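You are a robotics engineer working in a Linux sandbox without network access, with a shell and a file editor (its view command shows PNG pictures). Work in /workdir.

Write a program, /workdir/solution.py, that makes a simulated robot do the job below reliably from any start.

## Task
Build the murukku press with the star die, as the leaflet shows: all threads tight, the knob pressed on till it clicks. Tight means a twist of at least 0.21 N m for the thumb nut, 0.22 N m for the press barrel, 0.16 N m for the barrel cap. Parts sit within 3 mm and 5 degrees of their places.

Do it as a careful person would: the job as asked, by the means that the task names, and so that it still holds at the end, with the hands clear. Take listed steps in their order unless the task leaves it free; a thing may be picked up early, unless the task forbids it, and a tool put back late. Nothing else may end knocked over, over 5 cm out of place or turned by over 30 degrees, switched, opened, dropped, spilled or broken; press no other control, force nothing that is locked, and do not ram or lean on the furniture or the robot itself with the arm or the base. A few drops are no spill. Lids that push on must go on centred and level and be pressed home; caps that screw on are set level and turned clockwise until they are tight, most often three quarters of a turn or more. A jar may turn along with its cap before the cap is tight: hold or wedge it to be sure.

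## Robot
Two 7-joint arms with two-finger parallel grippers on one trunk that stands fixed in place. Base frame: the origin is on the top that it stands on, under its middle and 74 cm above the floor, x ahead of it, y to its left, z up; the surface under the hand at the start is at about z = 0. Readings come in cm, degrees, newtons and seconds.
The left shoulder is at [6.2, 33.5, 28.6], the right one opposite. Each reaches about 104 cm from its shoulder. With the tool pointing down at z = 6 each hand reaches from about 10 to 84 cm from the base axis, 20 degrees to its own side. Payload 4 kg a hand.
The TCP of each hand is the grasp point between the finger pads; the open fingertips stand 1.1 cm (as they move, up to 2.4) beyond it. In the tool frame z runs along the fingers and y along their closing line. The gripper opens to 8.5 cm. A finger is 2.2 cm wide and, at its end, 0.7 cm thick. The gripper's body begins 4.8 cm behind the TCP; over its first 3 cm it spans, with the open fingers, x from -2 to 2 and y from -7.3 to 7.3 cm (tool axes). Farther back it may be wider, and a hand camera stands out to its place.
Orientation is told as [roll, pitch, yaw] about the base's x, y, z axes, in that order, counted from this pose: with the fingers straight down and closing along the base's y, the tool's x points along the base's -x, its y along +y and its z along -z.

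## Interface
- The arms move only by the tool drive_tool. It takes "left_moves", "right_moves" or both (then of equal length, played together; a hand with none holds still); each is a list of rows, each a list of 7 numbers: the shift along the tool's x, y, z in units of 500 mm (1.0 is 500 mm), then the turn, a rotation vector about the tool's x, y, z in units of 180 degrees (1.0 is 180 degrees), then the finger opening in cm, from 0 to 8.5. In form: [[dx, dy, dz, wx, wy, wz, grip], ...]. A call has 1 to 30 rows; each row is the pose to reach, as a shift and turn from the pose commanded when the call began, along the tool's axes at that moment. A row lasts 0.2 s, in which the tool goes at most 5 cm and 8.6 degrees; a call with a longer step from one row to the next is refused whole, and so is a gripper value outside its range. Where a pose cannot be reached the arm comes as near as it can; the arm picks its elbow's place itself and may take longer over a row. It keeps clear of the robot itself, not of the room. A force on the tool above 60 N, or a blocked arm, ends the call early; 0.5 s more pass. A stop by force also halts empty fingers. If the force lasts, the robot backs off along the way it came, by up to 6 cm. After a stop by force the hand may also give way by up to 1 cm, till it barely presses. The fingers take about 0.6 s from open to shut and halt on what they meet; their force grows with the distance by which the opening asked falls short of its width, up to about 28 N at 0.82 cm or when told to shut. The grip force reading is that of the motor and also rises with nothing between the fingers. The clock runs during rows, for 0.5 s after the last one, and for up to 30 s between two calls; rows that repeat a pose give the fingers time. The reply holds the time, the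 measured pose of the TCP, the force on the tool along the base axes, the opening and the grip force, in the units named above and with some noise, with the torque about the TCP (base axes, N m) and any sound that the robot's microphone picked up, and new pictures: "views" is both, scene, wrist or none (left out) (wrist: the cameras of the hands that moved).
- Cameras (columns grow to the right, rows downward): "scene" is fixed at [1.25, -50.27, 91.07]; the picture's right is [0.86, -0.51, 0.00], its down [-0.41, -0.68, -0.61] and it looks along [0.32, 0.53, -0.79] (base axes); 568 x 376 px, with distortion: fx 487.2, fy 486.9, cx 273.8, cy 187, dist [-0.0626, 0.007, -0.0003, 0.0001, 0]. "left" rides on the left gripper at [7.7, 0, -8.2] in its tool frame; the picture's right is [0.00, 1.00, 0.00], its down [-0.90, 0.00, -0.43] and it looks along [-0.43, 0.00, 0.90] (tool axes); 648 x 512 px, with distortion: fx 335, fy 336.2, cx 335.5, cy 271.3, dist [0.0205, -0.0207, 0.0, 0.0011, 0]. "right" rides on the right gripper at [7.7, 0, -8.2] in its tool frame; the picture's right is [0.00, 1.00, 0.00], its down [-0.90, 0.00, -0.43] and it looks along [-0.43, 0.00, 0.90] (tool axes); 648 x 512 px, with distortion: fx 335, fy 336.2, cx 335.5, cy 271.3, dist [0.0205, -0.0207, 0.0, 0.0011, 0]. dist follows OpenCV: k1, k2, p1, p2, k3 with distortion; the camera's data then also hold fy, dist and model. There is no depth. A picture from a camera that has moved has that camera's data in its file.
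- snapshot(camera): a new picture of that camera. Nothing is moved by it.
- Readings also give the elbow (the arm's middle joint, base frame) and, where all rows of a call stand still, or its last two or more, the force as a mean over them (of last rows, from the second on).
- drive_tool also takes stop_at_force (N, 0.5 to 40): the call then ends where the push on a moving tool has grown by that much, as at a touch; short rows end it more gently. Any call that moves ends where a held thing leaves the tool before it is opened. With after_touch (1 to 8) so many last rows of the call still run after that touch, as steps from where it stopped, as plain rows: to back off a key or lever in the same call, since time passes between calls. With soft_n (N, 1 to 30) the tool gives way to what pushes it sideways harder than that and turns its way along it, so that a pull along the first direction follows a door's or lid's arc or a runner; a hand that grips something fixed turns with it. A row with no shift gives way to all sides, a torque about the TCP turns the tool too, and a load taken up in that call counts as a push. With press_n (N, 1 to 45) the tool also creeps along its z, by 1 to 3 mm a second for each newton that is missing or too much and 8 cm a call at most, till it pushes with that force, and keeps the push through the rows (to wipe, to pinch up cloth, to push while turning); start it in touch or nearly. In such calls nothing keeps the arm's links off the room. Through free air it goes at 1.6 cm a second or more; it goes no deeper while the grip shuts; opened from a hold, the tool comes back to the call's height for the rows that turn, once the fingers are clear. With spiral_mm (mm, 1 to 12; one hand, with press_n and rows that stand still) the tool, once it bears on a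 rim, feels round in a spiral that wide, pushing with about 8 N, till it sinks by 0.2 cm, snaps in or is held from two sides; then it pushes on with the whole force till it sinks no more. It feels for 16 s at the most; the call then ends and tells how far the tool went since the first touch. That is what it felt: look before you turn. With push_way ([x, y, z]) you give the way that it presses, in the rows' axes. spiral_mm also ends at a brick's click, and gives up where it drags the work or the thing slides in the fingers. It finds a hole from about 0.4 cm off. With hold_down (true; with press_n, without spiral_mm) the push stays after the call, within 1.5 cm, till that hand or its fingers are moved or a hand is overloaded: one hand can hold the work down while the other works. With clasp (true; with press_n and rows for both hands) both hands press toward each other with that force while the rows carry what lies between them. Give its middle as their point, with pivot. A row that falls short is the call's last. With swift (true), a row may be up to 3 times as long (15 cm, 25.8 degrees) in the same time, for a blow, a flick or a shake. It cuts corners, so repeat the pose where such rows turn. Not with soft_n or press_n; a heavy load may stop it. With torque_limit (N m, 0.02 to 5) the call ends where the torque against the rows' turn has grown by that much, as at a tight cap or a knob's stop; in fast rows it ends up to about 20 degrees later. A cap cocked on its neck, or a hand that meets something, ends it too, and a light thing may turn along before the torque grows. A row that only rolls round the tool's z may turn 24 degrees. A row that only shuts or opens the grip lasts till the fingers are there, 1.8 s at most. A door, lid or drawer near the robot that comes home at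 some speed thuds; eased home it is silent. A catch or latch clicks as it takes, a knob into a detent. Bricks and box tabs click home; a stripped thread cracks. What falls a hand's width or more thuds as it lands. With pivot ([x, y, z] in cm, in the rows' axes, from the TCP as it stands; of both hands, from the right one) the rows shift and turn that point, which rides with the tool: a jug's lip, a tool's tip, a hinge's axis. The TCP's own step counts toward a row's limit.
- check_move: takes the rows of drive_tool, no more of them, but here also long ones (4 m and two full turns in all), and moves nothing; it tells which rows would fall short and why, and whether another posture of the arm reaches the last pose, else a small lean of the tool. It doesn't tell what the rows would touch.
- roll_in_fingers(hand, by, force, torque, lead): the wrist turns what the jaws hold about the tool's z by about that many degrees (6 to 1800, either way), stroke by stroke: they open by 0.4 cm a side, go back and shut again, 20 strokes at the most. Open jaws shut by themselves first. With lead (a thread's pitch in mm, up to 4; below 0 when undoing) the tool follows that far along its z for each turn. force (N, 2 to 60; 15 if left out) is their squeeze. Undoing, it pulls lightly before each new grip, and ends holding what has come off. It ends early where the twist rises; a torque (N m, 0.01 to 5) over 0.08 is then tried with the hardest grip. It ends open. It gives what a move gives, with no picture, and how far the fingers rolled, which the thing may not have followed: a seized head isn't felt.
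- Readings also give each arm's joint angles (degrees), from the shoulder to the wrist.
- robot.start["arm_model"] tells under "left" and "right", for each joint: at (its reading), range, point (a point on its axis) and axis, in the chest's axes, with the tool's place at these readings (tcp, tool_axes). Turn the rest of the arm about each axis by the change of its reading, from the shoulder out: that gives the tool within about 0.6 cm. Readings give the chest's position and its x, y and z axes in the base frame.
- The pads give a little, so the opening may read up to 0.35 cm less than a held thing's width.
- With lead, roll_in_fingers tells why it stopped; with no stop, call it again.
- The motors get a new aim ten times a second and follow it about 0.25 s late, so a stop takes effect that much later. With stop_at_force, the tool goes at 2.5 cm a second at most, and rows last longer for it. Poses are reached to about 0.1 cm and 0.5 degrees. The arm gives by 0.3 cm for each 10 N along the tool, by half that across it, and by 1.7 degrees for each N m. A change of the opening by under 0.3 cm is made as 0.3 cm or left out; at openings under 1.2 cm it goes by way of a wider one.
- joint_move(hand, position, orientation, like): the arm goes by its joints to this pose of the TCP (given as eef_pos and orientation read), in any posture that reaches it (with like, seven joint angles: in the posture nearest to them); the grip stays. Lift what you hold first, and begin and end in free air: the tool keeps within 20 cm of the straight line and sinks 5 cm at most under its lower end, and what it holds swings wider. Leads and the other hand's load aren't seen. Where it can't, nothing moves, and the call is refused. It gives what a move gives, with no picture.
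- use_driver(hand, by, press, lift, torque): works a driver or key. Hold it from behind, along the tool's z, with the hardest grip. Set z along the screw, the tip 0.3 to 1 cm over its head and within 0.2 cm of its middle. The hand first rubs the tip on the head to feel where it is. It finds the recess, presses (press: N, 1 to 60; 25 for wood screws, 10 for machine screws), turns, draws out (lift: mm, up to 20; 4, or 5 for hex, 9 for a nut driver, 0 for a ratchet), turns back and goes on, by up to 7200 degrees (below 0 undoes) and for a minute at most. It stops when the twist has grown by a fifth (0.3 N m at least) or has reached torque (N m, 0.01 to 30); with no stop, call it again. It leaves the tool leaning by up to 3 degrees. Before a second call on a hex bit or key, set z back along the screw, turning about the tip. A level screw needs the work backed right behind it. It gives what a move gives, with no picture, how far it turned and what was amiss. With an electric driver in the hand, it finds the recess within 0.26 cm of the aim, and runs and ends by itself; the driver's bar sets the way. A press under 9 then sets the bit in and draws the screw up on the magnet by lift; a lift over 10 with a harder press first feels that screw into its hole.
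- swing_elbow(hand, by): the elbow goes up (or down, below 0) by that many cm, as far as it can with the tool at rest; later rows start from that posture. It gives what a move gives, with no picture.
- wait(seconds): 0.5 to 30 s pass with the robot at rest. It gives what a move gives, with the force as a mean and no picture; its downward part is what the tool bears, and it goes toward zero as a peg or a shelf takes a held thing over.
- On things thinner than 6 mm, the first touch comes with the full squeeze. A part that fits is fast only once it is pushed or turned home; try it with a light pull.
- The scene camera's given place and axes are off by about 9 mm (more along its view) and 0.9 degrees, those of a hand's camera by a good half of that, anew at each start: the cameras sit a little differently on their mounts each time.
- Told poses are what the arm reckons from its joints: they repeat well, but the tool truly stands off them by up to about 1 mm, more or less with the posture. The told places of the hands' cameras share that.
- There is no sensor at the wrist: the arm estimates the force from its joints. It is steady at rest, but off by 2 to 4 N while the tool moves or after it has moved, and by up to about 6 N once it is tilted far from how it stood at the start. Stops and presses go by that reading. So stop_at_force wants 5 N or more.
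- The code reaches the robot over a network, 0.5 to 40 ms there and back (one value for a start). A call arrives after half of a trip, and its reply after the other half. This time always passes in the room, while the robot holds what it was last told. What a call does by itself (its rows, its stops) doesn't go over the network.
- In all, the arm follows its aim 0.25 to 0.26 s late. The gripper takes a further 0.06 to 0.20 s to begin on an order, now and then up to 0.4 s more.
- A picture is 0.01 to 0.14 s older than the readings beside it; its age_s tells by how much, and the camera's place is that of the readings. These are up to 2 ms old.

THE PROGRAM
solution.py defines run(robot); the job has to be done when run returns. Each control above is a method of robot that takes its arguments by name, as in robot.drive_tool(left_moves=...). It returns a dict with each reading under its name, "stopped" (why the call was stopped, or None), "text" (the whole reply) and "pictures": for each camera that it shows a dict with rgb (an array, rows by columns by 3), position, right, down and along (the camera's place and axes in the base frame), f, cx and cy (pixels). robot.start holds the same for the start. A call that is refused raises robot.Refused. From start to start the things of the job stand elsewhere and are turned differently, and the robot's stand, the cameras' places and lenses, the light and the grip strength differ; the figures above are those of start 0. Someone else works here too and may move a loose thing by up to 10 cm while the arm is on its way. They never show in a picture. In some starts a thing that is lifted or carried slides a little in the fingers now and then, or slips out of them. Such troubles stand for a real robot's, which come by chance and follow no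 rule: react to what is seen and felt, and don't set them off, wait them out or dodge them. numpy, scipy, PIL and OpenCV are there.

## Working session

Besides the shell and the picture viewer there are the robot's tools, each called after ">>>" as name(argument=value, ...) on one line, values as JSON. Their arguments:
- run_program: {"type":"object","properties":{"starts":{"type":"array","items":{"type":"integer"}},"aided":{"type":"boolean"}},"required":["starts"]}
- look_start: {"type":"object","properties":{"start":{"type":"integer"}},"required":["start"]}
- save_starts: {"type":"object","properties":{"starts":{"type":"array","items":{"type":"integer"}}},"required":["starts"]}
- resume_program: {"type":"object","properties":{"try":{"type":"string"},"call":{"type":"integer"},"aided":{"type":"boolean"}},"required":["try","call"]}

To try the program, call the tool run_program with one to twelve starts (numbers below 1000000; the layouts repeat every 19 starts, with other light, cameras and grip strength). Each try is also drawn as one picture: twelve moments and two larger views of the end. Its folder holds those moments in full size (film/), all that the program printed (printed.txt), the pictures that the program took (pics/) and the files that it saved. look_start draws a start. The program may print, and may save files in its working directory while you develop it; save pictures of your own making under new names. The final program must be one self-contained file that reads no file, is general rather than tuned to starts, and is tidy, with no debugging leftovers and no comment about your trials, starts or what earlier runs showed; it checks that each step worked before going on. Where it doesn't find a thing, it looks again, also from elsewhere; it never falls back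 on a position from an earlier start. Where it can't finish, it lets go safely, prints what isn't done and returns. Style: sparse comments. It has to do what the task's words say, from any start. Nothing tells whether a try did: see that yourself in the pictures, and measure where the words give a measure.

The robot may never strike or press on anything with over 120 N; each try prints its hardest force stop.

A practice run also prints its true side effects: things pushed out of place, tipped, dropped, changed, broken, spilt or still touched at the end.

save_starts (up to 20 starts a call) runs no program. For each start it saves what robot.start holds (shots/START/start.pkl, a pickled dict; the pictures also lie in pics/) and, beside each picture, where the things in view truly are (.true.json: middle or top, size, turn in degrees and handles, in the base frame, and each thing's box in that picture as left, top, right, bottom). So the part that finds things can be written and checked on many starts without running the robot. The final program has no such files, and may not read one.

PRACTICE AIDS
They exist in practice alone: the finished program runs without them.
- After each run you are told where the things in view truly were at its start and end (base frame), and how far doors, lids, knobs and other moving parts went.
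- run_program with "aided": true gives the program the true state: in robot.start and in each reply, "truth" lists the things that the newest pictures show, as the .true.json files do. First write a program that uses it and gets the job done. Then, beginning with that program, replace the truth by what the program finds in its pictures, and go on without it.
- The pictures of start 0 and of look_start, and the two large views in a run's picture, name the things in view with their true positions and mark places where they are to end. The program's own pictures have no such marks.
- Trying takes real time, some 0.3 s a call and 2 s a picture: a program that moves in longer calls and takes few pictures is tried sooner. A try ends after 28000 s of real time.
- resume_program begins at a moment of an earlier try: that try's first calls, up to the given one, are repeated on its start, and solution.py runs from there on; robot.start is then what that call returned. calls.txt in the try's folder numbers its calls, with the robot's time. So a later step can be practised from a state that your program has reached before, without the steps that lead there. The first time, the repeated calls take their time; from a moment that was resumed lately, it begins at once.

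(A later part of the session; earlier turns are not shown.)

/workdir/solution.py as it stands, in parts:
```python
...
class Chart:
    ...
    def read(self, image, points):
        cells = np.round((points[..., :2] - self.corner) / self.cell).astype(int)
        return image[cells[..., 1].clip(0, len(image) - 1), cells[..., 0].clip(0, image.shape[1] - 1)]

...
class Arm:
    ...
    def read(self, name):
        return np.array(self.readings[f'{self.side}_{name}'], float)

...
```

```bash
cd /workdir; cat src/e_room.py; sed -n 1,330p src/f_job.py
```

```text
# ---------------------------------------------------------------- ways through the room

def upright(p, camera):
    """The tool pointing down at p, with its camera toward that bearing."""
    return Pose(p, spin(Z, camera + 180) @ DOWN)


class Clutter(Thing):
    """Large patches that are neither bare table nor a known thing."""
    HEIGHT = 8.5

    def __init__(self, chart, patches):
        super().__init__(None, Pose())
        self.chart, self.gaps = chart, chart.gaps(patches)

    def distance(self, points, radii=0.0):
        return np.hypot(self.chart.read(self.gaps, points), np.maximum(points[..., 2] - self.HEIGHT, 0)) - radii


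class Room:
    """What the arms have to keep clear of."""

    def __init__(self, arms):
        self.arms, self.things, self.floor, self.tight = arms, list(MAST), 0.0, False
        self.chance = np.random.default_rng(0)

    def other(self, arm):
        return self.arms[arm is self.arms[0]]

    def clearance(self, balls, skip=()):
        """For each set of balls, the least gap to the things that stand in the room."""
        gaps = [thing.distance(balls[..., :3], balls[..., 3]).min(-1)
                for thing in self.things if thing.pose and thing not in skip]
        return np.min(gaps, 0)

    def arm_clearance(self, arm, q, gap=None, skip=(), beside=None):
        """The same for an arm in many postures, also to the other arm as it stands or in the posture beside."""
        other = self.other(arm)
        balls = arm.balls(q, gap)
        links = balls[..., 3] > 4.1
        balls[..., 3] += links
        stout = balls[:, balls[0, :, 3] > 1.4]
        theirs = other.balls((other.joints if beside is None else beside)[None])[0]
        hand = balls[:, :-10]
        robot = np.min([gap_between(stout, theirs[theirs[:, 3] > 0.9]) - 1.5,
                        other.column.distance(balls[..., :3], balls[..., 3]).min(-1) - 0.7,
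                        arm.column.distance(hand[..., :3], hand[..., 3]).min(-1) - 0.7], 0)
        return np.min([self.clearance(balls, skip), robot + 1.2 * self.tight,
                       (stout[..., 2] - stout[..., 3]).min(-1)], 0)

    def hand_clearance(self, tool, gaps, skip):
        balls = np.vstack([carried(hand_balls(gap), tool.p[None], tool.R[None]) for gap in gaps])
        return self.clearance(balls, skip).min() if (balls[..., 2] - balls[..., 3]).min() > 0.08 else -1

    def approach(self, arm, contact, shifts, gaps, skip=(), start=None, rolling=False, beside=None):
        """The best posture from which the tool can go straight to contact and leave it by each of the shifts.

        Returns (cost in seconds, posture at the end of the first shift), or None.
        """
        if self.hand_clearance(contact, gaps, skip) < 0.2:
            return None
        options, beside = [], self.other(arm).parking if beside is None else beside
        for q in arm.chain.solve(contact):
            ways = [arm.chain.follow(q, shift) for shift in shifts]
            if rolling:
                ways += [arm.chain.follow(q, 0 * Z, roll) for roll in (-90, 180)]
            if any(way is None for way in ways[:len(shifts)]):
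                continue
            postures = np.vstack([way for way in ways if way is not None])
            room = self.arm_clearance(arm, postures, gaps[0], skip, beside).min()
            if room > 0.2:
                doubt = (12 * max(0, 1.5 - room) + max(0, 20 - arm.chain.slack(postures).min()) / 3
                         + 8 * sum(way is None for way in ways))
                time = np.abs(ways[0][-1] - (arm.joints if start is None else start)).max() / 20
                options.append((doubt + time + abs(q[2]) / 5, ways[0][-1]))
                if doubt < 4:
                    break
        return best(options)

    def leeway(self, arm, a, b):
        """The least gap that arm and load keep on the way of the joints from a to b."""
        count = int((np.abs(b - a) / [2, 2, 3, 3, 5, 4, 8]).max()) + 2
        q = np.linspace(a, b, count)
        p, R, _, _ = arm.chain.forward(q)
        gaps = np.minimum(self.arm_clearance(arm, q), p[:, 2] - 2.4 - self.floor)
        if arm.load:
            cloud = arm.hold(arm.load.shape.cloud)
            balls = carried(np.c_[cloud, np.full(len(cloud), 0.3)], p, R)
            for rest in (self.clearance(balls), balls[..., 2].min(-1),
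                         *(each.column.distance(balls[..., :3], 0.3).min(-1) for each in self.arms)):
                gaps = np.minimum(gaps, rest)
        return gaps.min()

    def low_ways(self, arm, goal):
        """Ways on which the load stays low, so that it cannot fall far, and is high only next to the higher end."""
        chain = arm.chain

        def underside(q):
            return (chain.pose(q) @ arm.hold)(arm.load.shape.cloud)[:, 2].min()

        low, high = sorted((arm.joints, goal), key=underside)
        way, drop = (chain.pose(low).p - chain.pose(high).p) * [1, 1, 0], underside(high) - underside(low)
        for lift, distance, degrees in itertools.product((0, 3), (10, 14, 19), (0, -40, 40, -80, 80)):
            aside = spin(Z, degrees) @ unit(way) * distance
            if drop > lift + 2.5 and apart(way, aside) < np.linalg.norm(way):
                vias = (chain.shifted(low, Z * lift) if lift else []) + chain.shifted(high, aside + Z * (lift - drop))
                for vias in (vias, vias + chain.shifted(high, aside)):
                    yield vias if high is goal else vias[::-1]

    def route(self, arm, goal):
        """Postures that lead to the goal posture, as low and direct as the room allows; None if none do."""
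        start, chain, known = arm.joints, arm.chain, {}
        top = max(chain.pose(start).p[2], chain.pose(goal).p[2])

        def raised(q, height, aside=0 * X):
            rise = height - chain.pose(q).p[2]
            return chain.shifted(q, Z * rise + aside) if rise > 1 else []

        def candidates(tries):
            if arm.load:
                yield from self.low_ways(arm, goal)
            yield []
            for extra in (0, 5, 11, 19, 30):
                up, down = raised(start, top + extra), raised(goal, top + extra)
                yield from (up, down, up + down)
            for _ in range(tries):
                levels, aside = top + self.chance.choice([0, 5, 11, 19], 3), self.chance.normal(0, [4, 4, 0], (3, 3))
                middle = (start + goal) / 2 + self.chance.normal(0, [20, 8, 20, 8, 15, 8, 30])
                between = raised(middle, levels[1] + 5, aside[1] * 2) if self.chance.random() < 0.5 else []
                yield raised(start, levels[0], aside[0]) + between + raised(goal, levels[2], aside[2])

        def leeway(a, b):
            key = a.tobytes(), b.tobytes()
            if key not in known:
                known[key] = self.leeway(arm, a, b)
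            return known[key]

        ends = min(leeway(start, start), max(leeway(goal, goal), 0.3))
        for margin, tries in ((1.5, 20), (0.7, 60), (0.3, 100)):
            for vias in candidates(tries):
                if all(leeway(a, b) > min(margin, ends - 0.2) for a, b in zip([start] + vias, vias + [goal])):
                    return vias + [goal]
        return None


# ---------------------------------------------------------------- the job

STANDOFF, HOVER, LIKELY = 8.0, 2.5, 0.55
LOOSE, IN_HAND, ON_SEAT = (2, 2, 1, 15, 15, 10), (0.3, 0.03, 0.3, 0.5, 5, 2), (0.08, 0.08, 0.2, 1.5, 1.5, 0.5)


class Scout:
    """Gets the arms about and finds out where things are."""

    def __init__(self, robot):
        self.robot, self.readings = robot, dict(robot.start)
        self.arms = [Arm(robot, side, self.readings) for side in HANDS]
        self.room = Room(self.arms)
        self.stand, self.rest = Thing(STAND, None, 'wood'), Thing(DIE_REST)
        self.leaflet = Thing(LEAFLET, None, 'pale')
        self.steps = leaflet_steps(self.stand)
        self.parts = [step.part for step in self.steps]
        self.yoke, self.die = self.parts[0], self.parts[3]
        self.press = [self.stand]
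        self.room.things += [self.stand, self.rest, self.leaflet, *self.parts]
        self.chart, self.elbow_room, self.inland = Chart((38, 0), (58, 82), 0.5), None, None
        self.setbacks = 0

    def travel(self, arm, q, goal=None):
        other = self.room.other(arm)
        if other.parking is not None and not other.parked and not other.load and q is not arm.parking:
            self.park(other)
        route = self.room.route(arm, q)
        if route is None:
            raise NoWay('there is no free way')
        for stop in route:
            arm.glide(stop, goal if stop is q else None)

    def visit(self, arm, goal):
        for q in arm.chain.solve(goal):
            if self.room.arm_clearance(arm, q[None], beside=self.room.other(arm).parking)[0] > 2:
                with contextlib.suppress(Trouble):
                    self.travel(arm, q, goal)
                    return True
        return False

    def park(self, arm):
        self.travel(arm, arm.parking)
        arm.parked = True

    def choose_parking(self, arm):
        for degrees in (60, 40, 20, 0, -20):
            out = degrees * arm.outward
            for q in arm.chain.solve(upright(arm.column.pose(spin(Z, out) @ [31, 0, 48]), out))[:1]:
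                if self.room.clearance(arm.balls(q[None], 8.5))[0] > 3.5:
                    return q
        return arm.joints

    def price(self, arm, option, *rest, extra=0.0):
        """Adds the cost of changing hands, and after setbacks some chance, so that other ways get tried."""
        return option and (option[0] + extra + 10 * arm.parked + self.room.chance.uniform(0, 4 * self.setbacks),
                           arm, option[1], *rest)

    def look(self, arm):
        arm.call('wait', seconds=0.5)
        return self.view(self.robot.snapshot(camera=arm.side)['pictures'][arm.side], arm)

    def view(self, picture, arm):
        other = self.room.other(arm)
        columns = [[*each.column.pose.p[:2], z, 5] for each in self.arms for z in range(2, 33, 4)]
        view = View(picture, arm, np.vstack([other.balls(other.joints[None])[0],
                                             arm.chain.links(arm.joints[None])[0], columns]))
        self.screen([view])
        return view

    def screen(self, views, things=()):
        for view in views:
            view.mask([thing for thing in (*MAST, self.leaflet, *things) if thing.pose])

    def sweep(self, x, height):
        """Pictures of the whole table from high up."""
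        views, self.room.floor = [], 26
        for arm in sorted(self.arms, key=lambda arm: arm.outward * arm.pose.p[1]):
            if arm.aim.p[2] < 34 and arm.parking is None:
                arm.drive(arm.aim + Z * (34 - arm.aim.p[2]))
            for y, camera in ((26, -90), (24, 0), (16, 90)):
                if self.visit(arm, upright([x, y * arm.outward, height], camera * arm.outward)):
                    views.append(self.look(arm))
            if len(views) < 4 and arm.parking is None:
                self.visit(arm, upright([38, 30 * arm.outward, 48], 0))
        return views

    def survey(self):
        views = []
        for x, height in ((38, 45), (46, 40), (30, 42)):
            views += self.sweep(x, height)
            if self.find_stand(views) and self.find_leaflet(views):
                break
        else:
            raise Trouble('the stand or the leaflet is not to be seen')
        self.room.floor = 13
        for arm in self.arms:
            arm.parking = self.choose_parking(arm)
        for arm in sorted(self.arms, key=lambda arm: arm is not views[-1].arm):
            out = bearing(self.stand.pose.p - arm.chain.shoulder)
            for camera in sorted((-90, 0, 90), key=lambda degrees: -degrees * arm.joints[6]):
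                if self.visit(arm, upright(self.stand.pose.p + Z * 21, out - camera)):
                    views.append(self.look(arm))
        self.take_stock(views)
        self.room.floor = 0

    def take_stock(self, views):
        self.stand.pose = fit(views, self.stand, 1.5, arms=self.arms)
        self.screen(views)
        self.find_parts(views)
        self.map_table(views)

    def find_stand(self, views):
        found = best((-score, pose) for score, pose in self.chart.search(views, self.stand, Pose()))
        if found:
            self.stand.pose = found[1]
            self.stand.pose = fit(views, self.stand, 3.3, arms=self.arms)
            self.screen(views)
        return found and likeness(views, self.stand) > 0.65

    def find_leaflet(self, views):
        """Also sets a wall where the table ends behind the leaflet."""
        found = best((-score, pose) for score, pose in self.chart.leaflet(views)
                     if score > 0.45 and angle((pose.p - self.stand.pose.p)[:2], pose.R[:2, 0]) < 60)
        if not found:
            return False
        foot = Pose(found[1].p * [1, 1, 0], spin(Z, bearing(found[1].R[:, 0])))
        self.leaflet.pose = fit(views, self.leaflet.at(found[1]))
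        self.screen(views)
        table = foot.local(self.chart.points[self.bare_table(views)])[:, 0]
        back = foot @ Pose(X * LEAFLET_DEPTH, spin(Y, -100))
        wall = foot @ Pose(X * max(LEAFLET_DEPTH, np.percentile(table, 99.8)))
        self.room.things += [Thing(LEAFLET, back + back.R[:, 0] * -3.4), Thing(WALL, wall)]
        return True

    def bare_table(self, views):
        values, weights = self.chart.layers(views, 'table', 0.2)
        return ((values > 0.5) & (weights > 0)).any(0)

    def map_table(self, views):
        known = np.min([thing.distance(self.chart.points + Z * 0.5)
                        for thing in (self.stand, self.rest, *self.parts) if thing.pose], 0) < 2
        usable = self.bare_table(views) | known
        unknown = ~usable & (self.chart.layers(views, 'table', 0.2)[1] > 0).any(0)
        self.room.things.append(Clutter(self.chart, self.chart.gaps(self.chart.gaps(~unknown) > 5) <= 5))
        self.elbow_room = self.chart.gaps(self.chart.gaps(usable) > 1)
        outline = cv2.convexHull(np.argwhere(self.elbow_room > 3)[:, ::-1].astype(np.int32))
        self.inland = self.chart.gaps(cv2.fillConvexPoly(np.ones(usable.shape, np.uint8), outline, 0) > 0)

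    def others(self, part):
        return [thing for thing in (self.stand, self.rest, *self.parts) if thing.pose and thing is not part]

    def vacant(self, part, pose):
        """Whether the part could be there without sinking into the table or into another thing."""
        core = pose(part.shape.cloud - part.shape.normals * 0.14)
        return core[:, 2].min() > -0.15 and all(other.shape.holds(other.pose.local(core)).mean() < 0.1
                                                for other in self.others(part))

    def find_parts(self, views):
        chart, found = Chart(self.stand.pose.p, (48, 48)), []
        for part in {part.shape: part for part in self.parts}.values():
            found += [(*option, part.shape) for option in chart.search(views, part, part.rests[0], 4, self.press)]
        for score, pose, shape in sorted(found, key=lambda option: -option[0]):
            part = next((part for part in self.parts if part.shape is shape and not part.pose), None)
            if part and score > LIKELY and self.vacant(part, pose):
                part.pose = pose
        self.find_rest(views, chart)

    def find_rest(self, views, chart):
        found = best((-score, pose) for score, pose in chart.search(views, self.rest, Pose(), 3, self.press)
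                     if score > 0.5 and self.stand.distance(pose.p[None])[0] > 2)
        if found:
            flipped = self.die.pose and found[1].local(self.die.pose.p)[0] > 0
            self.rest.pose = found[1] @ Pose(R=spin(Z, 180 * bool(flipped)))

    def likeliest(self, part, found, bar=LIKELY):
        """Of these (likeness, pose), the best pose that the part can have."""
        found = best((-score, pose) for score, pose in found if score > bar and self.vacant(part, pose))
        return found and found[1]

    def still_there(self, view, part, within):
        """Sets the part's pose right by the picture and tells whether it is about where it was."""
        before, others = part.pose, self.others(part)
        pose = fit([view], part, 0.45, others=others)
        score = likeness([view], part.at(pose), others)
        level = before + part.middle * [-1, -1, 0]
        rivals = Chart(part.middle, (14, 14), 0.2).search([view], part, level, 3, others)
        if not part.two_way:
            upended = Chart(part.middle, (9, 9), 0.2).search([view], part, part.flipped(level), 1, others)
            rivals += [rival for rival in upended if rival[0] > score + 0.12]
        pose = self.likeliest(part, [rival for rival in rivals if rival[0] > score + 0.05]) or score > 0.4 and pose
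        part.lose(part.middle)
        if not pose:
            return False
        part.pose = part.nearest(pose, before)
        return apart(part.pose.p, before.p) < within and np.linalg.norm(turn_vector(part.pose.R @ before.R.T)) < 8

    def peer(self, target, distance, views):
        """Takes a picture of that place from another side than those of the views."""
        for leans in ([0 * X], spin(Z, np.arange(0, 360, 60))[:, :, 0] * 22):
            options = []
            for lean, camera, arm in itertools.product(leans, range(0, 360, 45), self.arms):
                tool = Pose(target, turn(lean)) @ upright(Z * distance, camera)
                if all(apart(tool(CAMERA_MOUNT), view.camera.p) > 10 for view in views):
                    options.append(self.price(arm, self.room.approach(arm, tool, [Z * 2], [8.5])))
            if best(options):
                _, arm, q = best(options)
                self.travel(arm, q)
                return [self.look(arm)]
        return []

    def rule_out(self, views, loose):
        """Follows up loose things that were nudged, and hides the brass ones, which look alike, from the search."""
        self.screen(views)
        for thing in loose:
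            nudged = thing.at(fit(views, thing, min(2, 0.4 * thing.shape.reach)))
            moved = apart(nudged.middle, thing.middle) > 0.6
            if moved and likeness(views, nudged) > max(LIKELY, likeness(views, thing) + 0.15):
                thing.pose = nudged.pose
        self.screen(views, [thing for thing in loose if thing.colour == 'brass'])

    def seek(self, views, step, near, span, bar=LIKELY):
        """Searches the pictures for the part as it may have fallen: on the table, on the press or on its seat."""
        part, others = step.part, self.others(step.part)
        self.rule_out(views, [thing for thing in others if thing not in self.press])
        chart, over_press = Chart(near, (span, span)), Chart(self.stand.pose.p, (13, 13))
        resting = [option for rest in part.rests for option in chart.search(views, part, rest, 3, others)]
        perched = [option for rest in part.rests for level in (1.4, POST_TOP + 1.5)
                   for option in over_press.search(views, part, rest + Z * level, 2, others)]
        guesses = [pose for score, pose in resting + perched if score > 0.2]
        seats = [step.seat(height) for height in {step.home, step.stop, step.entry}]
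        for poses, within, slack, doubt in ((guesses + seats, 0.7, LOOSE, 0.04), (seats, 0.3, ON_SEAT, 0)):
            poses = [fit(views, part.at(pose), within, slack, others) for pose in poses]
            resting += [(likeness(views, part.at(pose), others) - doubt, pose) for pose in poses]
        part.pose = self.likeliest(part, resting, bar)
        return bool(part.pose)

    def hunt(self, step):
        """Looks for a part that is not where it was, first near by and then over the whole table."""
        near = self.stand.pose.p if step.part.near is None else step.part.near
        self.room.floor, views = 13, []
        try:
            for _ in range(3):
                views += self.peer(near * [1, 1, 0], 27 + 2 * self.setbacks, views)
            if not (views and self.seek(views, step, near, 25)):
                views += self.sweep(38, 45)
                if not self.seek(views, step, self.stand.pose.p, 55, 0.42):
                    raise Trouble('it is not to be seen')
        finally:
            self.room.floor = 0


class Planner(Scout):
    """Chooses hands, grasps and places. Options are tuples that begin with a cost in seconds."""
    able = ()

    def grasps(self, part, pose, lean):
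        """Grasps from above that leave room for the hand, each with the fingers' gaps before and after."""
        tilt = 90 * round(pose.tilt / 90)
        for slant, azimuth in itertools.product({tilt - lean, tilt + lean}, part.azimuths):
            tool = pose @ part.grasp(azimuth, slant)
            if abs(tool.R[2, 1]) < 0.55 and tool.axis[2] < -0.6:
                for share, spare in itertools.product((1, 0.6, 0.2), (2, 1)):
                    grasp, gaps = part.grasp(azimuth, slant, share), (min(8.5, part.width + spare), part.width)
                    if self.room.hand_clearance(pose @ grasp, gaps, [part]) > 0.3 * spare:
                        yield grasp, gaps
                        break

    def picks(self, part, pose, arms, lean):
        """Ways to take the part, as (cost, arm, posture, pose of the part, grasp, gaps)."""
        poses = [pose] + [part.flipped(pose)] * part.two_way
        for pose in (pose for pose in poses if pose.tilt < 135 or not part.two_way):
            for (grasp, gaps), arm in itertools.product(self.grasps(part, pose, lean), arms):
                tool = pose @ grasp
                option = self.room.approach(arm, tool, [-tool.axis * STANDOFF, Z * 4], gaps, [part])
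                if option:
                    yield self.price(arm, option, pose, grasp, gaps, extra=30 * abs(tool.R[2, 1]))

    def at_seat(self, arm, step, grasp):
        """The best posture over the seat, with the part held that way."""
        turns = range(0, 360, 30) if step.part.shape.round else (0, 180)
        rise = Z * (step.entry + HOVER - step.stop)
        return best(self.room.approach(arm, step.seat(step.stop) @ Pose(R=spin(Z, degrees)) @ grasp,
                                       [rise, rise + Z * 3], [step.part.width + 2], [step.part, *self.press],
                                       rolling=step.lead > 0) for degrees in turns)

    def free_spots(self, part, arms):
        """Clear places on the table within easy reach of one of the arms, the best first."""
        points = self.chart.points[::6, ::6].reshape(-1, 3)
        radius = apart(part.shape.cloud, 0 * X).max()
        balls = np.stack([np.c_[points + Z * z, np.full(len(points), radius + 4)] for z in (1, 8)], 1)
        room = np.minimum(self.room.clearance(balls, [part]) + 4, self.chart.read(self.elbow_room, points) - radius)
        handy = np.any([np.abs(apart(points, arm.chain.shoulder) - 47) < 15 for arm in arms], 0)
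        handy &= room > min(2, 5.5 - radius)
        for thing in (MAST[0], *(arm.column for arm in self.arms)):
            handy &= apart(points, thing.pose.p) > 20
        cost = (apart(points, part.middle if part.pose else part.near) + 0.5 * apart(points, self.stand.pose.p)
                + 6 * np.maximum(0, 6 - room))
        spots = []
        for point in points[handy][np.argsort(cost[handy])]:
            if all(apart(point, spot) > 7 for spot in spots):
                spots.append(point)
        return spots

    def fits_in(self, part, pose):
        cloud = pose(part.shape.cloud)
        return min(self.room.clearance(np.c_[cloud, np.zeros(len(cloud))], [part]),
                   self.chart.read(self.elbow_room, cloud).min()) > 1.5

    def at_spot(self, arm, part, grasp, stance, takers, start=None):
        """Where to set the part down so that one of the takers can get at it, as (cost, posture, pose)."""
        spots = self.free_spots(part, takers)
        for group in (spots[:3], spots[3:9], spots[9:18]):
            options = []
            for (rank, spot), degrees in itertools.product(enumerate(group), range(0, 360, 40)):
                pose = Pose(spot, spin(Z, degrees)) @ stance
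                tool = pose @ grasp + Z * 0.3
                option = self.fits_in(part, pose) and self.room.approach(
                    arm, tool, [Z * 3, -tool.axis * STANDOFF], [part.width + 1.5, part.width], [part], start)
                if option:
                    options.append((option[0] + rank, option[1], pose))
            for option in sorted(options, key=lambda option: option[0])[:30]:
                if any(self.picks(part, option[2], takers, 0)):
                    return option
        return None

    def meetings(self, giver, part, hold):
        """Ways for the other hand to take the part by its top, as (cost, giver's posture, taker's posture, grasp)."""
```

```bash
cd /workdir; sed -n 330,740p src/f_job.py
```

```text
        """Ways for the other hand to take the part by its top, as (cost, giver's posture, taker's posture, grasp)."""
        taker, gaps = self.room.other(giver), (part.width + 1.2, part.width)
        hand = np.vstack([hand_balls(gap) for gap in gaps])

        def closeness(grasp):
            tool = hold @ grasp
            return -gap_between(carried(hand, tool.p[None], tool.R[None]), hand)[0]

        grasps = [grasp for grasp in sorted(map(part.grasp, part.azimuths), key=closeness)[:2] if closeness(grasp) < 0]
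        lean = angle(hold.axis, -Z) / 2
        places = np.array(list(itertools.product(range(18, 55, 9), range(-30, 31, 10), (8, 12, 17, 24, 33))))
        costs = (apart(places, giver.pose.p) / 10 + 2 * places[:, 2]
                 + np.maximum(0, 20 - apart(places, self.stand.pose.p))
                 + np.maximum(0, 28 - self.chart.read(self.inland, places)))
        options = []
        for cost, place in sorted(zip(costs, places), key=lambda option: option[0]):
            for heading, roll in itertools.product((-130, -90, -50), range(0, 360, 90)):
                R = spin(Z, heading * giver.outward) @ spin(Y, -lean) @ DOWN @ spin(Z, roll)
                tool = Pose(place - R @ hold(part.shape.middle), R)
                if (tool @ hold).axis[2] < -0.2:
                    continue
                given = self.room.approach(giver, tool, [0 * Z, -tool.axis * STANDOFF], gaps, [part])
                for grasp in grasps if given else ():
                    theirs = tool @ hold @ grasp
                    back = giver.chain.follow(given[1], -tool.axis * STANDOFF)[-1]
                    taken = self.room.approach(taker, theirs, [-theirs.axis * STANDOFF], gaps, [part], beside=back)
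                    if taken:
                        options.append((cost + given[0] + taken[0], given[1], taken[1], grasp))
            if len(options) > 8:
                yield from sorted(options, key=lambda option: option[0])[:2]
                options = []
        yield from sorted(options, key=lambda option: option[0])

    def best_pick(self, step, leans):
        part, found = step.part, None
        seats = {arm: self.at_seat(arm, step, part.grasp()) for arm in self.arms}
        self.able = [arm for arm in self.arms if seats[arm]]
        for lean in leans:
            relays, options = 0, [found]
            for cost, arm, *way in sorted(self.picks(part, part.pose, self.arms, lean), key=lambda option: option[0]):
                q, pose, grasp, _ = way
                if pose.tilt > 45:
                    then = seats[self.room.other(arm)] or (40,)
                elif lean == 0 and seats[arm]:
                    then = seats[arm]
                else:
                    relays += 1
                    then = relays <= 3 and self.at_spot(arm, part, grasp, part.resting(pose.R), self.able, q)
                    cost += 30
                options.append(then and (cost + then[0] + lean / 4, arm, *way))
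            found = best(options)
            if found and found[0] < 45:
                break
        return found

    def plan(self, step):
        """How to take the part, as (cost, arm, posture, pose of the part, grasp, gaps)."""
        for tight, leans in ((False, (0, 20, 40)), (True, (0, 7, 13, 20, 30, 40, 48))):
            self.room.tight = tight
            found = self.best_pick(step, leans)
            if found:
                return found
        step.part.lose(step.part.middle)
        raise Trouble('no hand can get at it')


class Job(Planner):
    """Handles the parts."""

    def fetch(self, step):
        """Returns the arm that now holds the part by its top."""
        part = step.part
        for _ in range(6):
            if not part.pose:
                self.hunt(step)
            _, arm, q, part.pose, grasp, gaps = self.plan(step)
            self.travel(arm, q)
            if self.still_there(self.look(arm), part, 0.8) and self.pick(arm, part, grasp, gaps[0]):
                if angle(arm.hold.axis, -Z) > 45:
                    arm = self.hand_over(arm)
                if arm in self.able and angle(arm.hold.axis, -Z) < 12:
                    return arm
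                self.put_down(arm, self.able)
        raise Trouble('it could not be taken')

    def pick(self, arm, part, grasp, opening):
        tool = part.pose @ grasp
        arm.drive(tool + tool.axis * (2 - STANDOFF), opening)
        if arm.drive(tool, step=0.5, stop_at_force=10)['stopped']:
            part.lose(part.middle)
        if not part.pose or not self.still_there(self.look(arm), part, 0.35):
            self.withdraw(arm, opening, STANDOFF)
            return False
        self.close_on(arm, part, part.pose)
        arm.stance = part.resting(part.pose.R)
        part.lose(part.middle)
        arm.drive(arm.aim + Z * 3.5, step=1.5)
        self.check_grip(arm)
        return True

    def close_on(self, arm, part, pose):
        arm.drive(grip=0)
        if abs(arm.gap - part.width) > 0.3:
            part.lose(pose.p)
            raise Trouble('the fingers missed it')
        hold = arm.pose.inverse() @ pose
        arm.load, arm.hold, arm.pinch = part, hold + Y * -hold(Z * part.pinch)[1], arm.gap

    def check_grip(self, arm):
        arm.load.near = arm.pose.p
        if abs(arm.gap - arm.pinch) > 0.28:
            raise Trouble('it slipped from the fingers')

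    def check_hold(self, arm, view):
        """Sees how the part now sits in the fingers; returns how sure that is."""
        part, options, pad = arm.load, [], Pose(Z * 1.5)
        self.check_grip(arm)
        slight = (0, 0, 0), (0, 0.4, 0), (0.3, 0, 0), (-0.3, 0, 0), (0, 0.1, 8), (0, 0.1, -8)
        for slides in (slight, itertools.product((-0.6, 0, 0.6), (0, 0.35, 0.7), (-14, 0, 14))):
            for x, z, lean in slides:
                guess = view.tool @ pad @ Pose([x, 0, z], spin(Y, lean)) @ pad.inverse() @ arm.hold
                pose = fit([view], part.at(guess), 0.35, IN_HAND, axes=view.tool.R)
                doubt = 0.04 * bool(options) + 0.04 * (slides is not slight)
                options.append((doubt - likeness([view], part.at(pose)), pose))
            if best(options)[0] < -0.65:
                break
        doubt, pose = best(options)
        arm.hold = view.tool.inverse() @ pose
        return -doubt

    def withdraw(self, arm, opening, distance):
        """Lets go and backs off along the fingers."""
        if abs(opening - arm.grip) > 0.2:
            arm.drive(grip=opening)
        arm.load = None
        arm.drive(arm.aim + arm.aim.axis * -distance, step=1.5)
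        arm.drive(grip=8.5)

    def hand_over(self, giver):
        """The other hand takes the part by its top; returns that arm."""
        part, taker = giver.load, self.room.other(giver)
        for _, given, taken, grasp in itertools.islice(self.meetings(giver, part, giver.hold), 8):
            with contextlib.suppress(NoWay):
                self.travel(giver, given)
                self.travel(taker, taken)
                break
        else:
            raise Trouble('there is no room for both hands')
        self.check_hold(giver, self.look(giver))
        pose = giver.pose @ giver.hold
        tool = pose @ grasp
        taker.drive(tool + tool.axis * (1 - STANDOFF), part.width + 1.2)
        if taker.drive(tool, step=0.5, stop_at_force=10)['stopped']:
            raise Trouble('the hands are in each other\'s way')
        self.check_grip(giver)
        self.close_on(taker, part, pose)
        taker.stance = Pose()
        self.withdraw(giver, part.width + 1.2, STANDOFF)
        self.check_grip(taker)
        return taker

    def put_down(self, arm, takers):
        part = arm.load
        found = self.at_spot(arm, part, arm.hold.inverse(), arm.stance, takers)
        if not found:
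            raise Trouble('there is no place to put it down')
        _, q, pose = found
        self.travel(arm, q)
        self.check_hold(arm, self.look(arm))
        tool = part.nearest(pose, arm.aim @ arm.hold) @ arm.hold.inverse()
        arm.drive(tool + Z * 1.0, step=1.5)
        arm.drive(tool + Z * -0.25, step=0.12, stop_at_force=7)
        self.check_grip(arm)
        arm.drive(arm.pose + Z * 0.03)
        self.withdraw(arm, part.width + 1.5, STANDOFF)
        part.pose = pose

    def locate_base(self, view, step, held=()):
        """The pose of the step's base as this hand sees it."""
        others = [*held, *(thing for thing in self.press if thing is not step.base)]
        return fit([view], step.base, 0.25, (0.1, 0.1, 0.01, 0.01, 0.01, 0.2), others)

    def lower(self, arm, step):
        """Brings the held part onto its seat; returns the pose of the base."""
        part = step.part
        found = self.at_seat(arm, step, arm.hold.inverse())
        if not found:
            raise Trouble('the seat is out of reach')
        self.travel(arm, found[1])

        def height():
            self.check_grip(arm)
            return (arm.pose @ arm.hold).p[2]

        for _ in range(3):
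            view = self.look(arm)
            if self.check_hold(arm, view) < 0.45:
                raise Trouble('it does not sit right in the fingers')
            base = self.locate_base(view, step, [part.at(view.tool @ arm.hold)])
            tool = part.nearest(step.seat(0, base), arm.aim @ arm.hold) @ arm.hold.inverse()
            arm.drive(tool + Z * (step.entry + 0.7), step=1)
            arm.drive(tool + Z * (step.home if step.lead else step.stop - 0.35), step=0.12, stop_at_force=7)
            if height() > step.stop + 0.3:
                arm.drive(dwell=3, press_n=10, spiral_mm=3)
            sunk = step.lead and height() < step.stop - 0.45
            if height() < step.stop + 0.3 and not sunk:
                return base
            self.draw_up(arm, step)
            if sunk:
                raise NoThread('it meets no thread')
        raise Trouble('it does not go on')

    def draw_up(self, arm, step):
        """Lifts the held part straight off its seat."""
        rise = step.entry + HOVER - (arm.aim @ arm.hold).p[2]
        stopped = arm.drive(arm.aim + Z * rise, step=0.5, stop_at_force=20)['stopped']
        self.check_grip(arm)
        if stopped:
            arm.load = None
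            raise Trouble('it does not come off')

    def reach_seat(self, step):
        """Brings an open hand over a part that is on its seat; returns the arm and the pose of the base."""
        found = best(self.price(arm, self.at_seat(arm, step, step.part.grasp())) for arm in self.arms)
        if not found:
            raise Trouble('the seat is out of reach')
        _, arm, q = found
        self.travel(arm, q)
        base = self.locate_base(self.look(arm), step, [step.part])
        step.part.lose(base.p)
        return arm, base

    def straddle(self, arm, step, base):
        """Centres the open fingers on a part that is on its seat."""
        arm.drive(grip=max(arm.grip, step.part.width + 0.9))
        arm.load = None
        tool = upright(step.seat(step.home + 0.3 + step.part.grasp().p[2], base).p, bearing(arm.aim.R[:, 0]))
        if arm.drive(tool, step=0.5, stop_at_force=14)['stopped']:
            raise Trouble('the fingers cannot get round it')

    def roll(self, arm, step, base, **how):
        """Turns the part on its seat; returns why that ended and how far the fingers rolled."""
        self.straddle(arm, step, base)
        reply = arm.call('roll_in_fingers', hand=arm.side, **how)
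        arm.aim, arm.grip, why = arm.pose, arm.gap, reply['stopped'] or ''
        if 'hold nothing' in why:
            raise Trouble('it fell off')
        return why, abs(reply.get('fingers rolled', 0))

    def tighten(self, arm, step, base):
        """Screws the part down until the twist is reached twice running; tells whether it went the whole way."""
        turned = stops = 0
        for _ in range(10):
            why, degrees = self.roll(arm, step, base, by=720, torque=step.torque, lead=step.lead)
            turned, stops = turned + degrees, stops + 1 if 'torque asked' in why or 'too hard' in why else 0
            if stops > 1:
                step.fastened = True
                return turned > 0.7 * step.thread
            if not stops and turned > step.thread + 1000:
                break
        raise Trouble('it does not come tight')

    def take_off(self, step):
        """Takes a part off its seat again; returns the arm that holds it."""
        part = step.part
        arm, base = self.reach_seat(step)
        self.straddle(arm, step, base)
        step.fastened = False
        for _ in range(int(step.thread / 720) + 3 if step.lead else 0):
            self.roll(arm, step, base, by=-720, force=30, torque=3 * step.torque, lead=-step.lead)
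            if arm.gap < part.width + 0.3:
                break
        self.close_on(arm, part, step.seat(step.stop, base))
        arm.stance = Pose()
        self.draw_up(arm, step)
        return arm

    def push(self, arm, step, base, forces):
        """Pushes on top of the part with shut fingers, harder each time, until it clicks."""
        part = step.part
        arm.drive(grip=max(arm.grip, part.width + 1.2))
        arm.load = None
        top = step.stop + 2 * part.shape.middle[2] + fingertips(0)
        over = upright(step.seat(top + 1, base).p, bearing(arm.aim.R[:, 0]))
        arm.drive(over, step=1.5)
        arm.drive(grip=0)
        arm.drive(over + Z * (step.home - step.stop - 1.2), step=0.15, stop_at_force=6)
        for force in forces:
            arm.drive(dwell=8, press_n=force)
            if arm.clicked or arm.pose.p[2] < top + step.home - step.stop - 1:
                break
        arm.drive(over, step=0.5)
        step.fastened = step.clicks and (arm.clicked or step.fastened)

    def confirm(self, arm, step, base, felt):
        """Lets go and, unless it was felt to go home, sees whether the part sits where it belongs."""
        part = step.part
        top = max(thing.pose(thing.shape.cloud)[:, 2].max() for thing in (*self.press, part.at(step.seat(step.stop))))
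        self.withdraw(arm, max(arm.grip, part.width + 1.2), top + 5.5 - arm.aim.p[2])
        view = self.look(arm)
        seen = part.at(fit([view], part.at(step.seat(step.home, base)), 0.25, ON_SEAT, self.press))
        pose = step.base.pose @ base.inverse() @ seen.pose
        if not (felt or likeness([view], seen, self.press) > 0.45 and step.done(pose)):
            raise Trouble('it is not home')
        part.pose = pose

    def mount(self, step):
        part = step.part
        if not part.pose:
            self.hunt(step)
        if step.done(part.pose):
            return
        seated = (step.fastens or part is self.die) and step.meets(part.pose, step.stop)
        if seated and not step.lead:
            arm, base = self.reach_seat(step)
        else:
            take = self.fetch if not seated else self.turn_over if step.wrong_end else self.take_off
            arm = take(step)
            step.fastened = step.wrong_end = False
            base = self.lower(arm, step)
        part.lose(arm.pose.p)
        felt = step.lead and self.tighten(arm, step, base)
        if step.clicks or seated and not step.lead:
            self.push(arm, step, base, (14, 24, 34, 45) if step.clicks else (8,))
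        self.confirm(arm, step, base, felt)

    def turn_over(self, step):
        """Takes the part off its seat; returns the arm that then holds it by its other end."""
        arm = self.take_off(step)
        arm.hold, arm.stance = step.part.flipped(arm.hold), step.part.flipped(arm.stance)
        return self.hand_over(arm)

    def set_aside(self, step):
        if not step.part.pose:
            self.hunt(step)
        if step.meets(step.part.pose, step.entry):
            self.put_down(self.take_off(step), self.arms)

    def free_hands(self):
        """Backs the empty hands off, then puts down what is still held."""
        for arm in sorted(self.arms, key=lambda arm: bool(arm.load)):
            part = arm.load
            if part:
                part.lose(arm.pose.p)
                arm.call('wait', seconds=1.5)
                if arm.gap > 0.3:
                    with contextlib.suppress(Trouble):
                        self.put_down(arm, self.arms)
            if arm.grip < 8.4:
                part = arm.load
                if part:
                    part.lose(arm.pose.p)
                self.withdraw(arm, max(arm.gap + 1, part.width + 1 if part else 0), STANDOFF)

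    def attempt(self, action, step):
        """Carries out the action, and after a setback looks where the part is and tries again."""
        for setbacks in range(6):
            self.setbacks = setbacks
            try:
                return action(step)
            except Trouble as trouble:
                print(f'{step.part.name}: {trouble}')
                self.free_hands()
                if isinstance(trouble, NoThread) and step.base.two_way:
                    raise
        raise Trouble(f'the {step.part.name} could not be handled')

    def go_back_to(self, part):
        """The barrel's ends look alike, but the cap may take on only one of them: clears the way to turn it over."""
        while True:
            step = self.steps[self.parts.index(self.press.pop())]
            if step.part is part:
                step.wrong_end = True
                return
            self.attempt(self.set_aside, step)

    def build(self):
        self.survey()
        reversals = 0
        while len(self.press) <= len(self.steps):
            step = self.steps[len(self.press) - 1]
            part = step.part
            for arm in self.arms:
                arm.clicked = False
            try:
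                self.attempt(self.mount, step)
            except NoThread:
                reversals += 1
                if reversals > 4:
                    raise
                self.go_back_to(step.base)
                continue
            level = Pose([*part.pose.p[:2], step.home], spin(Z, bearing(part.pose.R[:, 0])))
            part.pose = level if part is self.yoke else step.seat(step.home)
            self.press.append(part)


def run(robot):
    job = Job(robot)
    try:
        job.build()
        print('The press is built.')
    except Trouble as trouble:
        missing = ', '.join(part.name for part in job.parts if part not in job.press)
        print(f'Stopped: {trouble}. Not fitted: {missing}.')
        with contextlib.suppress(Trouble):
            job.free_hands()
    for arm in job.arms:
        if arm.parking is not None and not arm.parked:
            with contextlib.suppress(Trouble):
                job.park(arm)
```

```bash
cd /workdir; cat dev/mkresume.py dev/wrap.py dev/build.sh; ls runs
```

```text
"""python3 dev/mkresume.py START DONE > /tmp/w/shim.py : survey again, first DONE steps count as built"""
import pickle,sys,numpy as np,json
st=pickle.load(open(f'/workdir/shots/{sys.argv[1]}/start.pkl','rb'))
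print('MODEL =',json.loads(json.dumps(st['arm_model'],default=lambda a:np.array(a).tolist())))
print(f'''
_survey = Job.survey
def survey(self):
    for arm in self.arms:
        arm.grip = arm.gap
        if arm.gap < 8.2: self.withdraw(arm, arm.gap + 1, 12)
    self.find_parts = lambda views: None
    _survey(self)
    del self.find_parts
    for step in self.steps[:{sys.argv[2]}]:
        step.part.pose = step.seat(step.home); step.fastened = step.fastens; self.press.append(step.part)
Job.survey = survey
_ts = Job.take_stock
def take_stock(self, views):
    self.stand.pose = fit(views, self.stand, 1.5, arms=self.arms); self.screen(views)
    all_ = self.parts; self.parts = all_[{sys.argv[2]}+1:]; Job.find_parts(self, views); self.parts = all_
    self.map_table(views)
Job.take_stock = take_stock
_run2 = run
def run(robot):
    robot.start['arm_model'] = MODEL
    _run2(robot)
''')


# dev logging
import pickle, time, sys, builtins
np.set_printoptions(precision=2, suppress=True, linewidth=400, legacy='1.25')
_T0 = time.time(); _log = open('log.txt', 'w'); _n = [0]; _job = [None]
def L(*a): builtins.print(*a, file=_log, flush=True)
def print(*a): builtins.print(*a); L('PRINT', *a)
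def _ps(P): return f'{P.p} {turn_vector(P.R).round()}' if P else 'None'
_call = Arm.call
def call(self, control, **k):
    h = self.side
    try: o = _call(self, control, **k)
    except Refusal as e: L('  REFUSED', h, control, e, np.round(k.get('like', 0))); raise
    if control != 'wait':
        opt = {a: b for a, b in k.items() if a not in ('left_moves', 'right_moves', 'hand', 'like', 'orientation', 'position')}
        L(f"  t{o['t']} r{time.time()-_T0:.0f} {h[0]} {control[:5]} {opt or ''}", self.read('eef_pos'), self.read('orientation'), 'F', self.read('force'), 'g', self.gap, self.joints.round().astype(int), o['stopped'] or '',
          {a: b for a, b in o.items() if not a.startswith(('left', 'right', 'chest', 'stopped')) and a not in ('t', 'text', 'pictures', 'truth') and b} or '')
    return o
Arm.call = call
class _Spy:
    def __init__(s, r): s.r = r; s.truth = None
    def __getattr__(s, k): return getattr(s.r, k)
    def snapshot(s, **k):
        o = s.r.snapshot(**k); s.truth = o.get('truth'); return o
_look = Job.look
def look(self, arm):
    v = _look(self, arm); _n[0] += 1; who = sys._getframe(1).f_code.co_name; step = getattr(self, 'step', None)
    pic = dict(v.picture); pic['rgb'] = cv2.imencode('.png', pic['rgb'])[1]
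    pickle.dump(dict(pic=pic, side=arm.side, rd={k: x for k, x in self.readings.items() if k not in ('pictures', 'text', 'truth')}, truth=self.robot.truth, eye=arm.eye, who=who,
                     step=self.parts.index(step.part) if step else -1, hold=arm.load and (arm.hold.p, arm.hold.R), press=[self.parts.index(p) for p in self.press[1:]], eyes=[a.eye for a in self.arms],
                     things=[t.pose and (t.pose.p, t.pose.R) for t in (self.stand, self.leaflet, self.rest, *self.parts)]), open(f'v{_n[0]:03d}.pkl', 'wb'))
    L(f'look {_n[0]} {who}', [(t['centre'], t['tilt']) for t in self.robot.truth or [] if step and step.part.name[-3:] in t['name'][-4:] and 'noodle' not in t['name']])
    return v
Job.look = look
def _trace(name, after):
    f = getattr(Job, name)
    def g(self, *a):
        r = f(self, *a); L(name, *after(self, r, *a)); return r
    setattr(Job, name, g)
_trace('survey', lambda s, r: (_ps(s.stand.pose), [(p.name, p.pose and p.middle[:2].tolist()) for p in s.parts if not p.pose], _ps(s.rest.pose), _ps(s.leaflet.pose)))
_trace('still_there', lambda s, r, v, p, *a: (r, p.pose and p.middle, p.pose and round(p.pose.tilt), p.pose and round(likeness([v], p, s.others(p)), 2)))
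_trace('seek', lambda s, r, v, st, *a: (r, st.part.pose and st.part.middle, st.part.pose and round(st.part.pose.tilt), st.part.pose and round(likeness(v, st.part, s.others(st.part)), 2)))
_trace('lower', lambda s, r, arm, st: ('base moved', r.p - st.base.pose.p, 'bottom', (arm.pose @ arm.hold).p, 'seat', st.seat(st.stop, r).p))
_like = likeness
def likeness(views, thing, others=()):
    r = _like(views, thing, others)
    if sys._getframe(1).f_code.co_name == 'confirm': L('confirm', thing.name, thing.pose.p, round(thing.pose.tilt, 1), round(r, 2))
    return r
_ch = Job.check_hold
def check_hold(self, arm, view):
    a = arm.hold; r = _ch(self, arm, view); b = arm.hold; m = Z * arm.load.pinch
    L('hold', arm.load.name, b(m) - a(m), turn_vector(b.R @ a.R.T).round(1), round(r, 2)); return r
Job.check_hold = check_hold
_mount = Job.mount
def mount(self, step):
    self.step = step; L('=====', step.part.name); _job[0] = self
    if time.time() - _T0 > LIMIT: raise SystemExit('dev time limit')
    _mount(self, step)
Job.mount = mount
_sa = Job.set_aside
def set_aside(self, step):
    self.step = step; L('===== aside', step.part.name); _sa(self, step)
Job.set_aside = set_aside
_trace('tighten', lambda s, r, *a: (r,))
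LIMIT = 10000
_run = run
def run(robot):
    try: _run(_Spy(robot))
    except SystemExit as e: print(e)
cd /workdir; cat src/[a-f]_*.py > /tmp/w/final.py
if [ "$1" = final ]; then cp /tmp/w/final.py solution.py; else cat /tmp/w/final.py dev/wrap.py $1 > solution.py; fi
002_start0
003_start0
004_start0
005_start0
006_start0
007_start0
008_start0
009_start1
009_start15
009_start16
009_start17
009_start18
009_start9
010_start0
010_start1
010_start12
010_start15
010_start18
010_start3
010_start7
010_start9
011_start0
011_start15
011_start16
011_start18
011_start23
011_start3
011_start7
011_start8
012_start15
013_start15
014_start0
015_start38
015_start39
015_start40
015_start41
015_start45
015_start46
015_start47
015_start48
015_start53
015_start54
015_start55
015_start56
016_start38
016_start39
016_start40
016_start42
016_start43
016_start44
016_start55
016_start56
017_start41
017_start45
017_start46
017_start47
017_start48
017_start49
017_start50
017_start51
017_start52
017_start53
017_start54
017_start55
019_start55
020_start55
021_start53
021_start57
021_start58
021_start59
021_start60
021_start61
021_start62
021_start63
021_start64
021_start65
021_start66
021_start67
```

```bash
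cd /workdir; mkdir -p /tmp/w; python3 dev/mkresume.py 57 3 > /tmp/w/shim.py; bash dev/build.sh /tmp/w/shim.py; python3 -c "import ast;ast.parse(open('solution.py').read())"; sed -n 160,172p runs/021_start57/calls.txt | cut -c1-200; tail -3 runs/021_start57/calls.txt | cut -c1-200
```

```text
160 687.6 s drive_tool
161 688.6 s wait
162 688.6 s snapshot
163 690.8 s drive_tool
164 692.2 s drive_tool
165 693.9 s drive_tool
166 695.2 s drive_tool
167 697.9 s joint_move
168 698.9 s wait
169 698.9 s snapshot
170 704.2 s joint_move
171 705.2 s wait
172 705.2 s snapshot
315 1109.8 s snapshot
316 1129.5 s joint_move
317 1133.1 s joint_move
```

>>> resume_program(try="021_start57", call=166, aided=true)

```text
start 57: the program ran to its end; ended at 2286 s after 475 calls; force stops 0; side effects: none; picture: runs/023_start57/film.png
truly, at the start (base frame, cm): press yoke middle [30.5, 21.7, 1.1], turned -46.0 degrees; star die middle [53.9, 9.8, 2.9], turned -90.0 degrees; plunger middle [58.6, -43.1, 6.1], turned 67.0 degrees; thumb nut middle [43.5, 16.9, 0.8], turned 69.0 degrees; thumb nut middle [50.5, -2.3, 0.8], turned 18.0 degrees; press barrel middle [53.4, -14.7, 2.4], turned -88.0 degrees; barrel cap middle [29.7, -15.1, 1.1], turned 81.0 degrees; plunger knob middle [41.5, -38.1, 2.0], turned 154.0 degrees; noodle die middle [53.9, 17.8, 2.9], turned -90.0 degrees; die rest middle [53.9, 13.8, 1.3], turned -90.0 degrees; press leaflet middle [68.4, -10.9, 13.3], turned -91.0 degrees
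truly, at the end (base frame, cm): press yoke middle [39.0, -9.9, 7.3], turned -90.0 degrees; plunger middle [39.0, -9.9, 13.7], turned 18.0 degrees; thumb nut middle [39.0, -17.0, 8.1], turned 4.0 degrees; thumb nut middle [39.0, -3.0, 8.1], turned -29.0 degrees; press barrel middle [39.0, -9.9, 11.3], turned -26.0 degrees; barrel cap middle [39.0, -9.9, 15.2], turned -108.0 degrees; plunger knob middle [39.0, -9.9, 20.4], turned -146.0 degrees
star die: stopped (left hand): the held thing left the tool; the commanded pose is now the measured one
cap: it meets no thread
barrel: it does not come tight
plunger: stopped (left hand): the held thing left the tool; the commanded pose is now the measured one
cap: it slipped from the fingers
The press is built.
```

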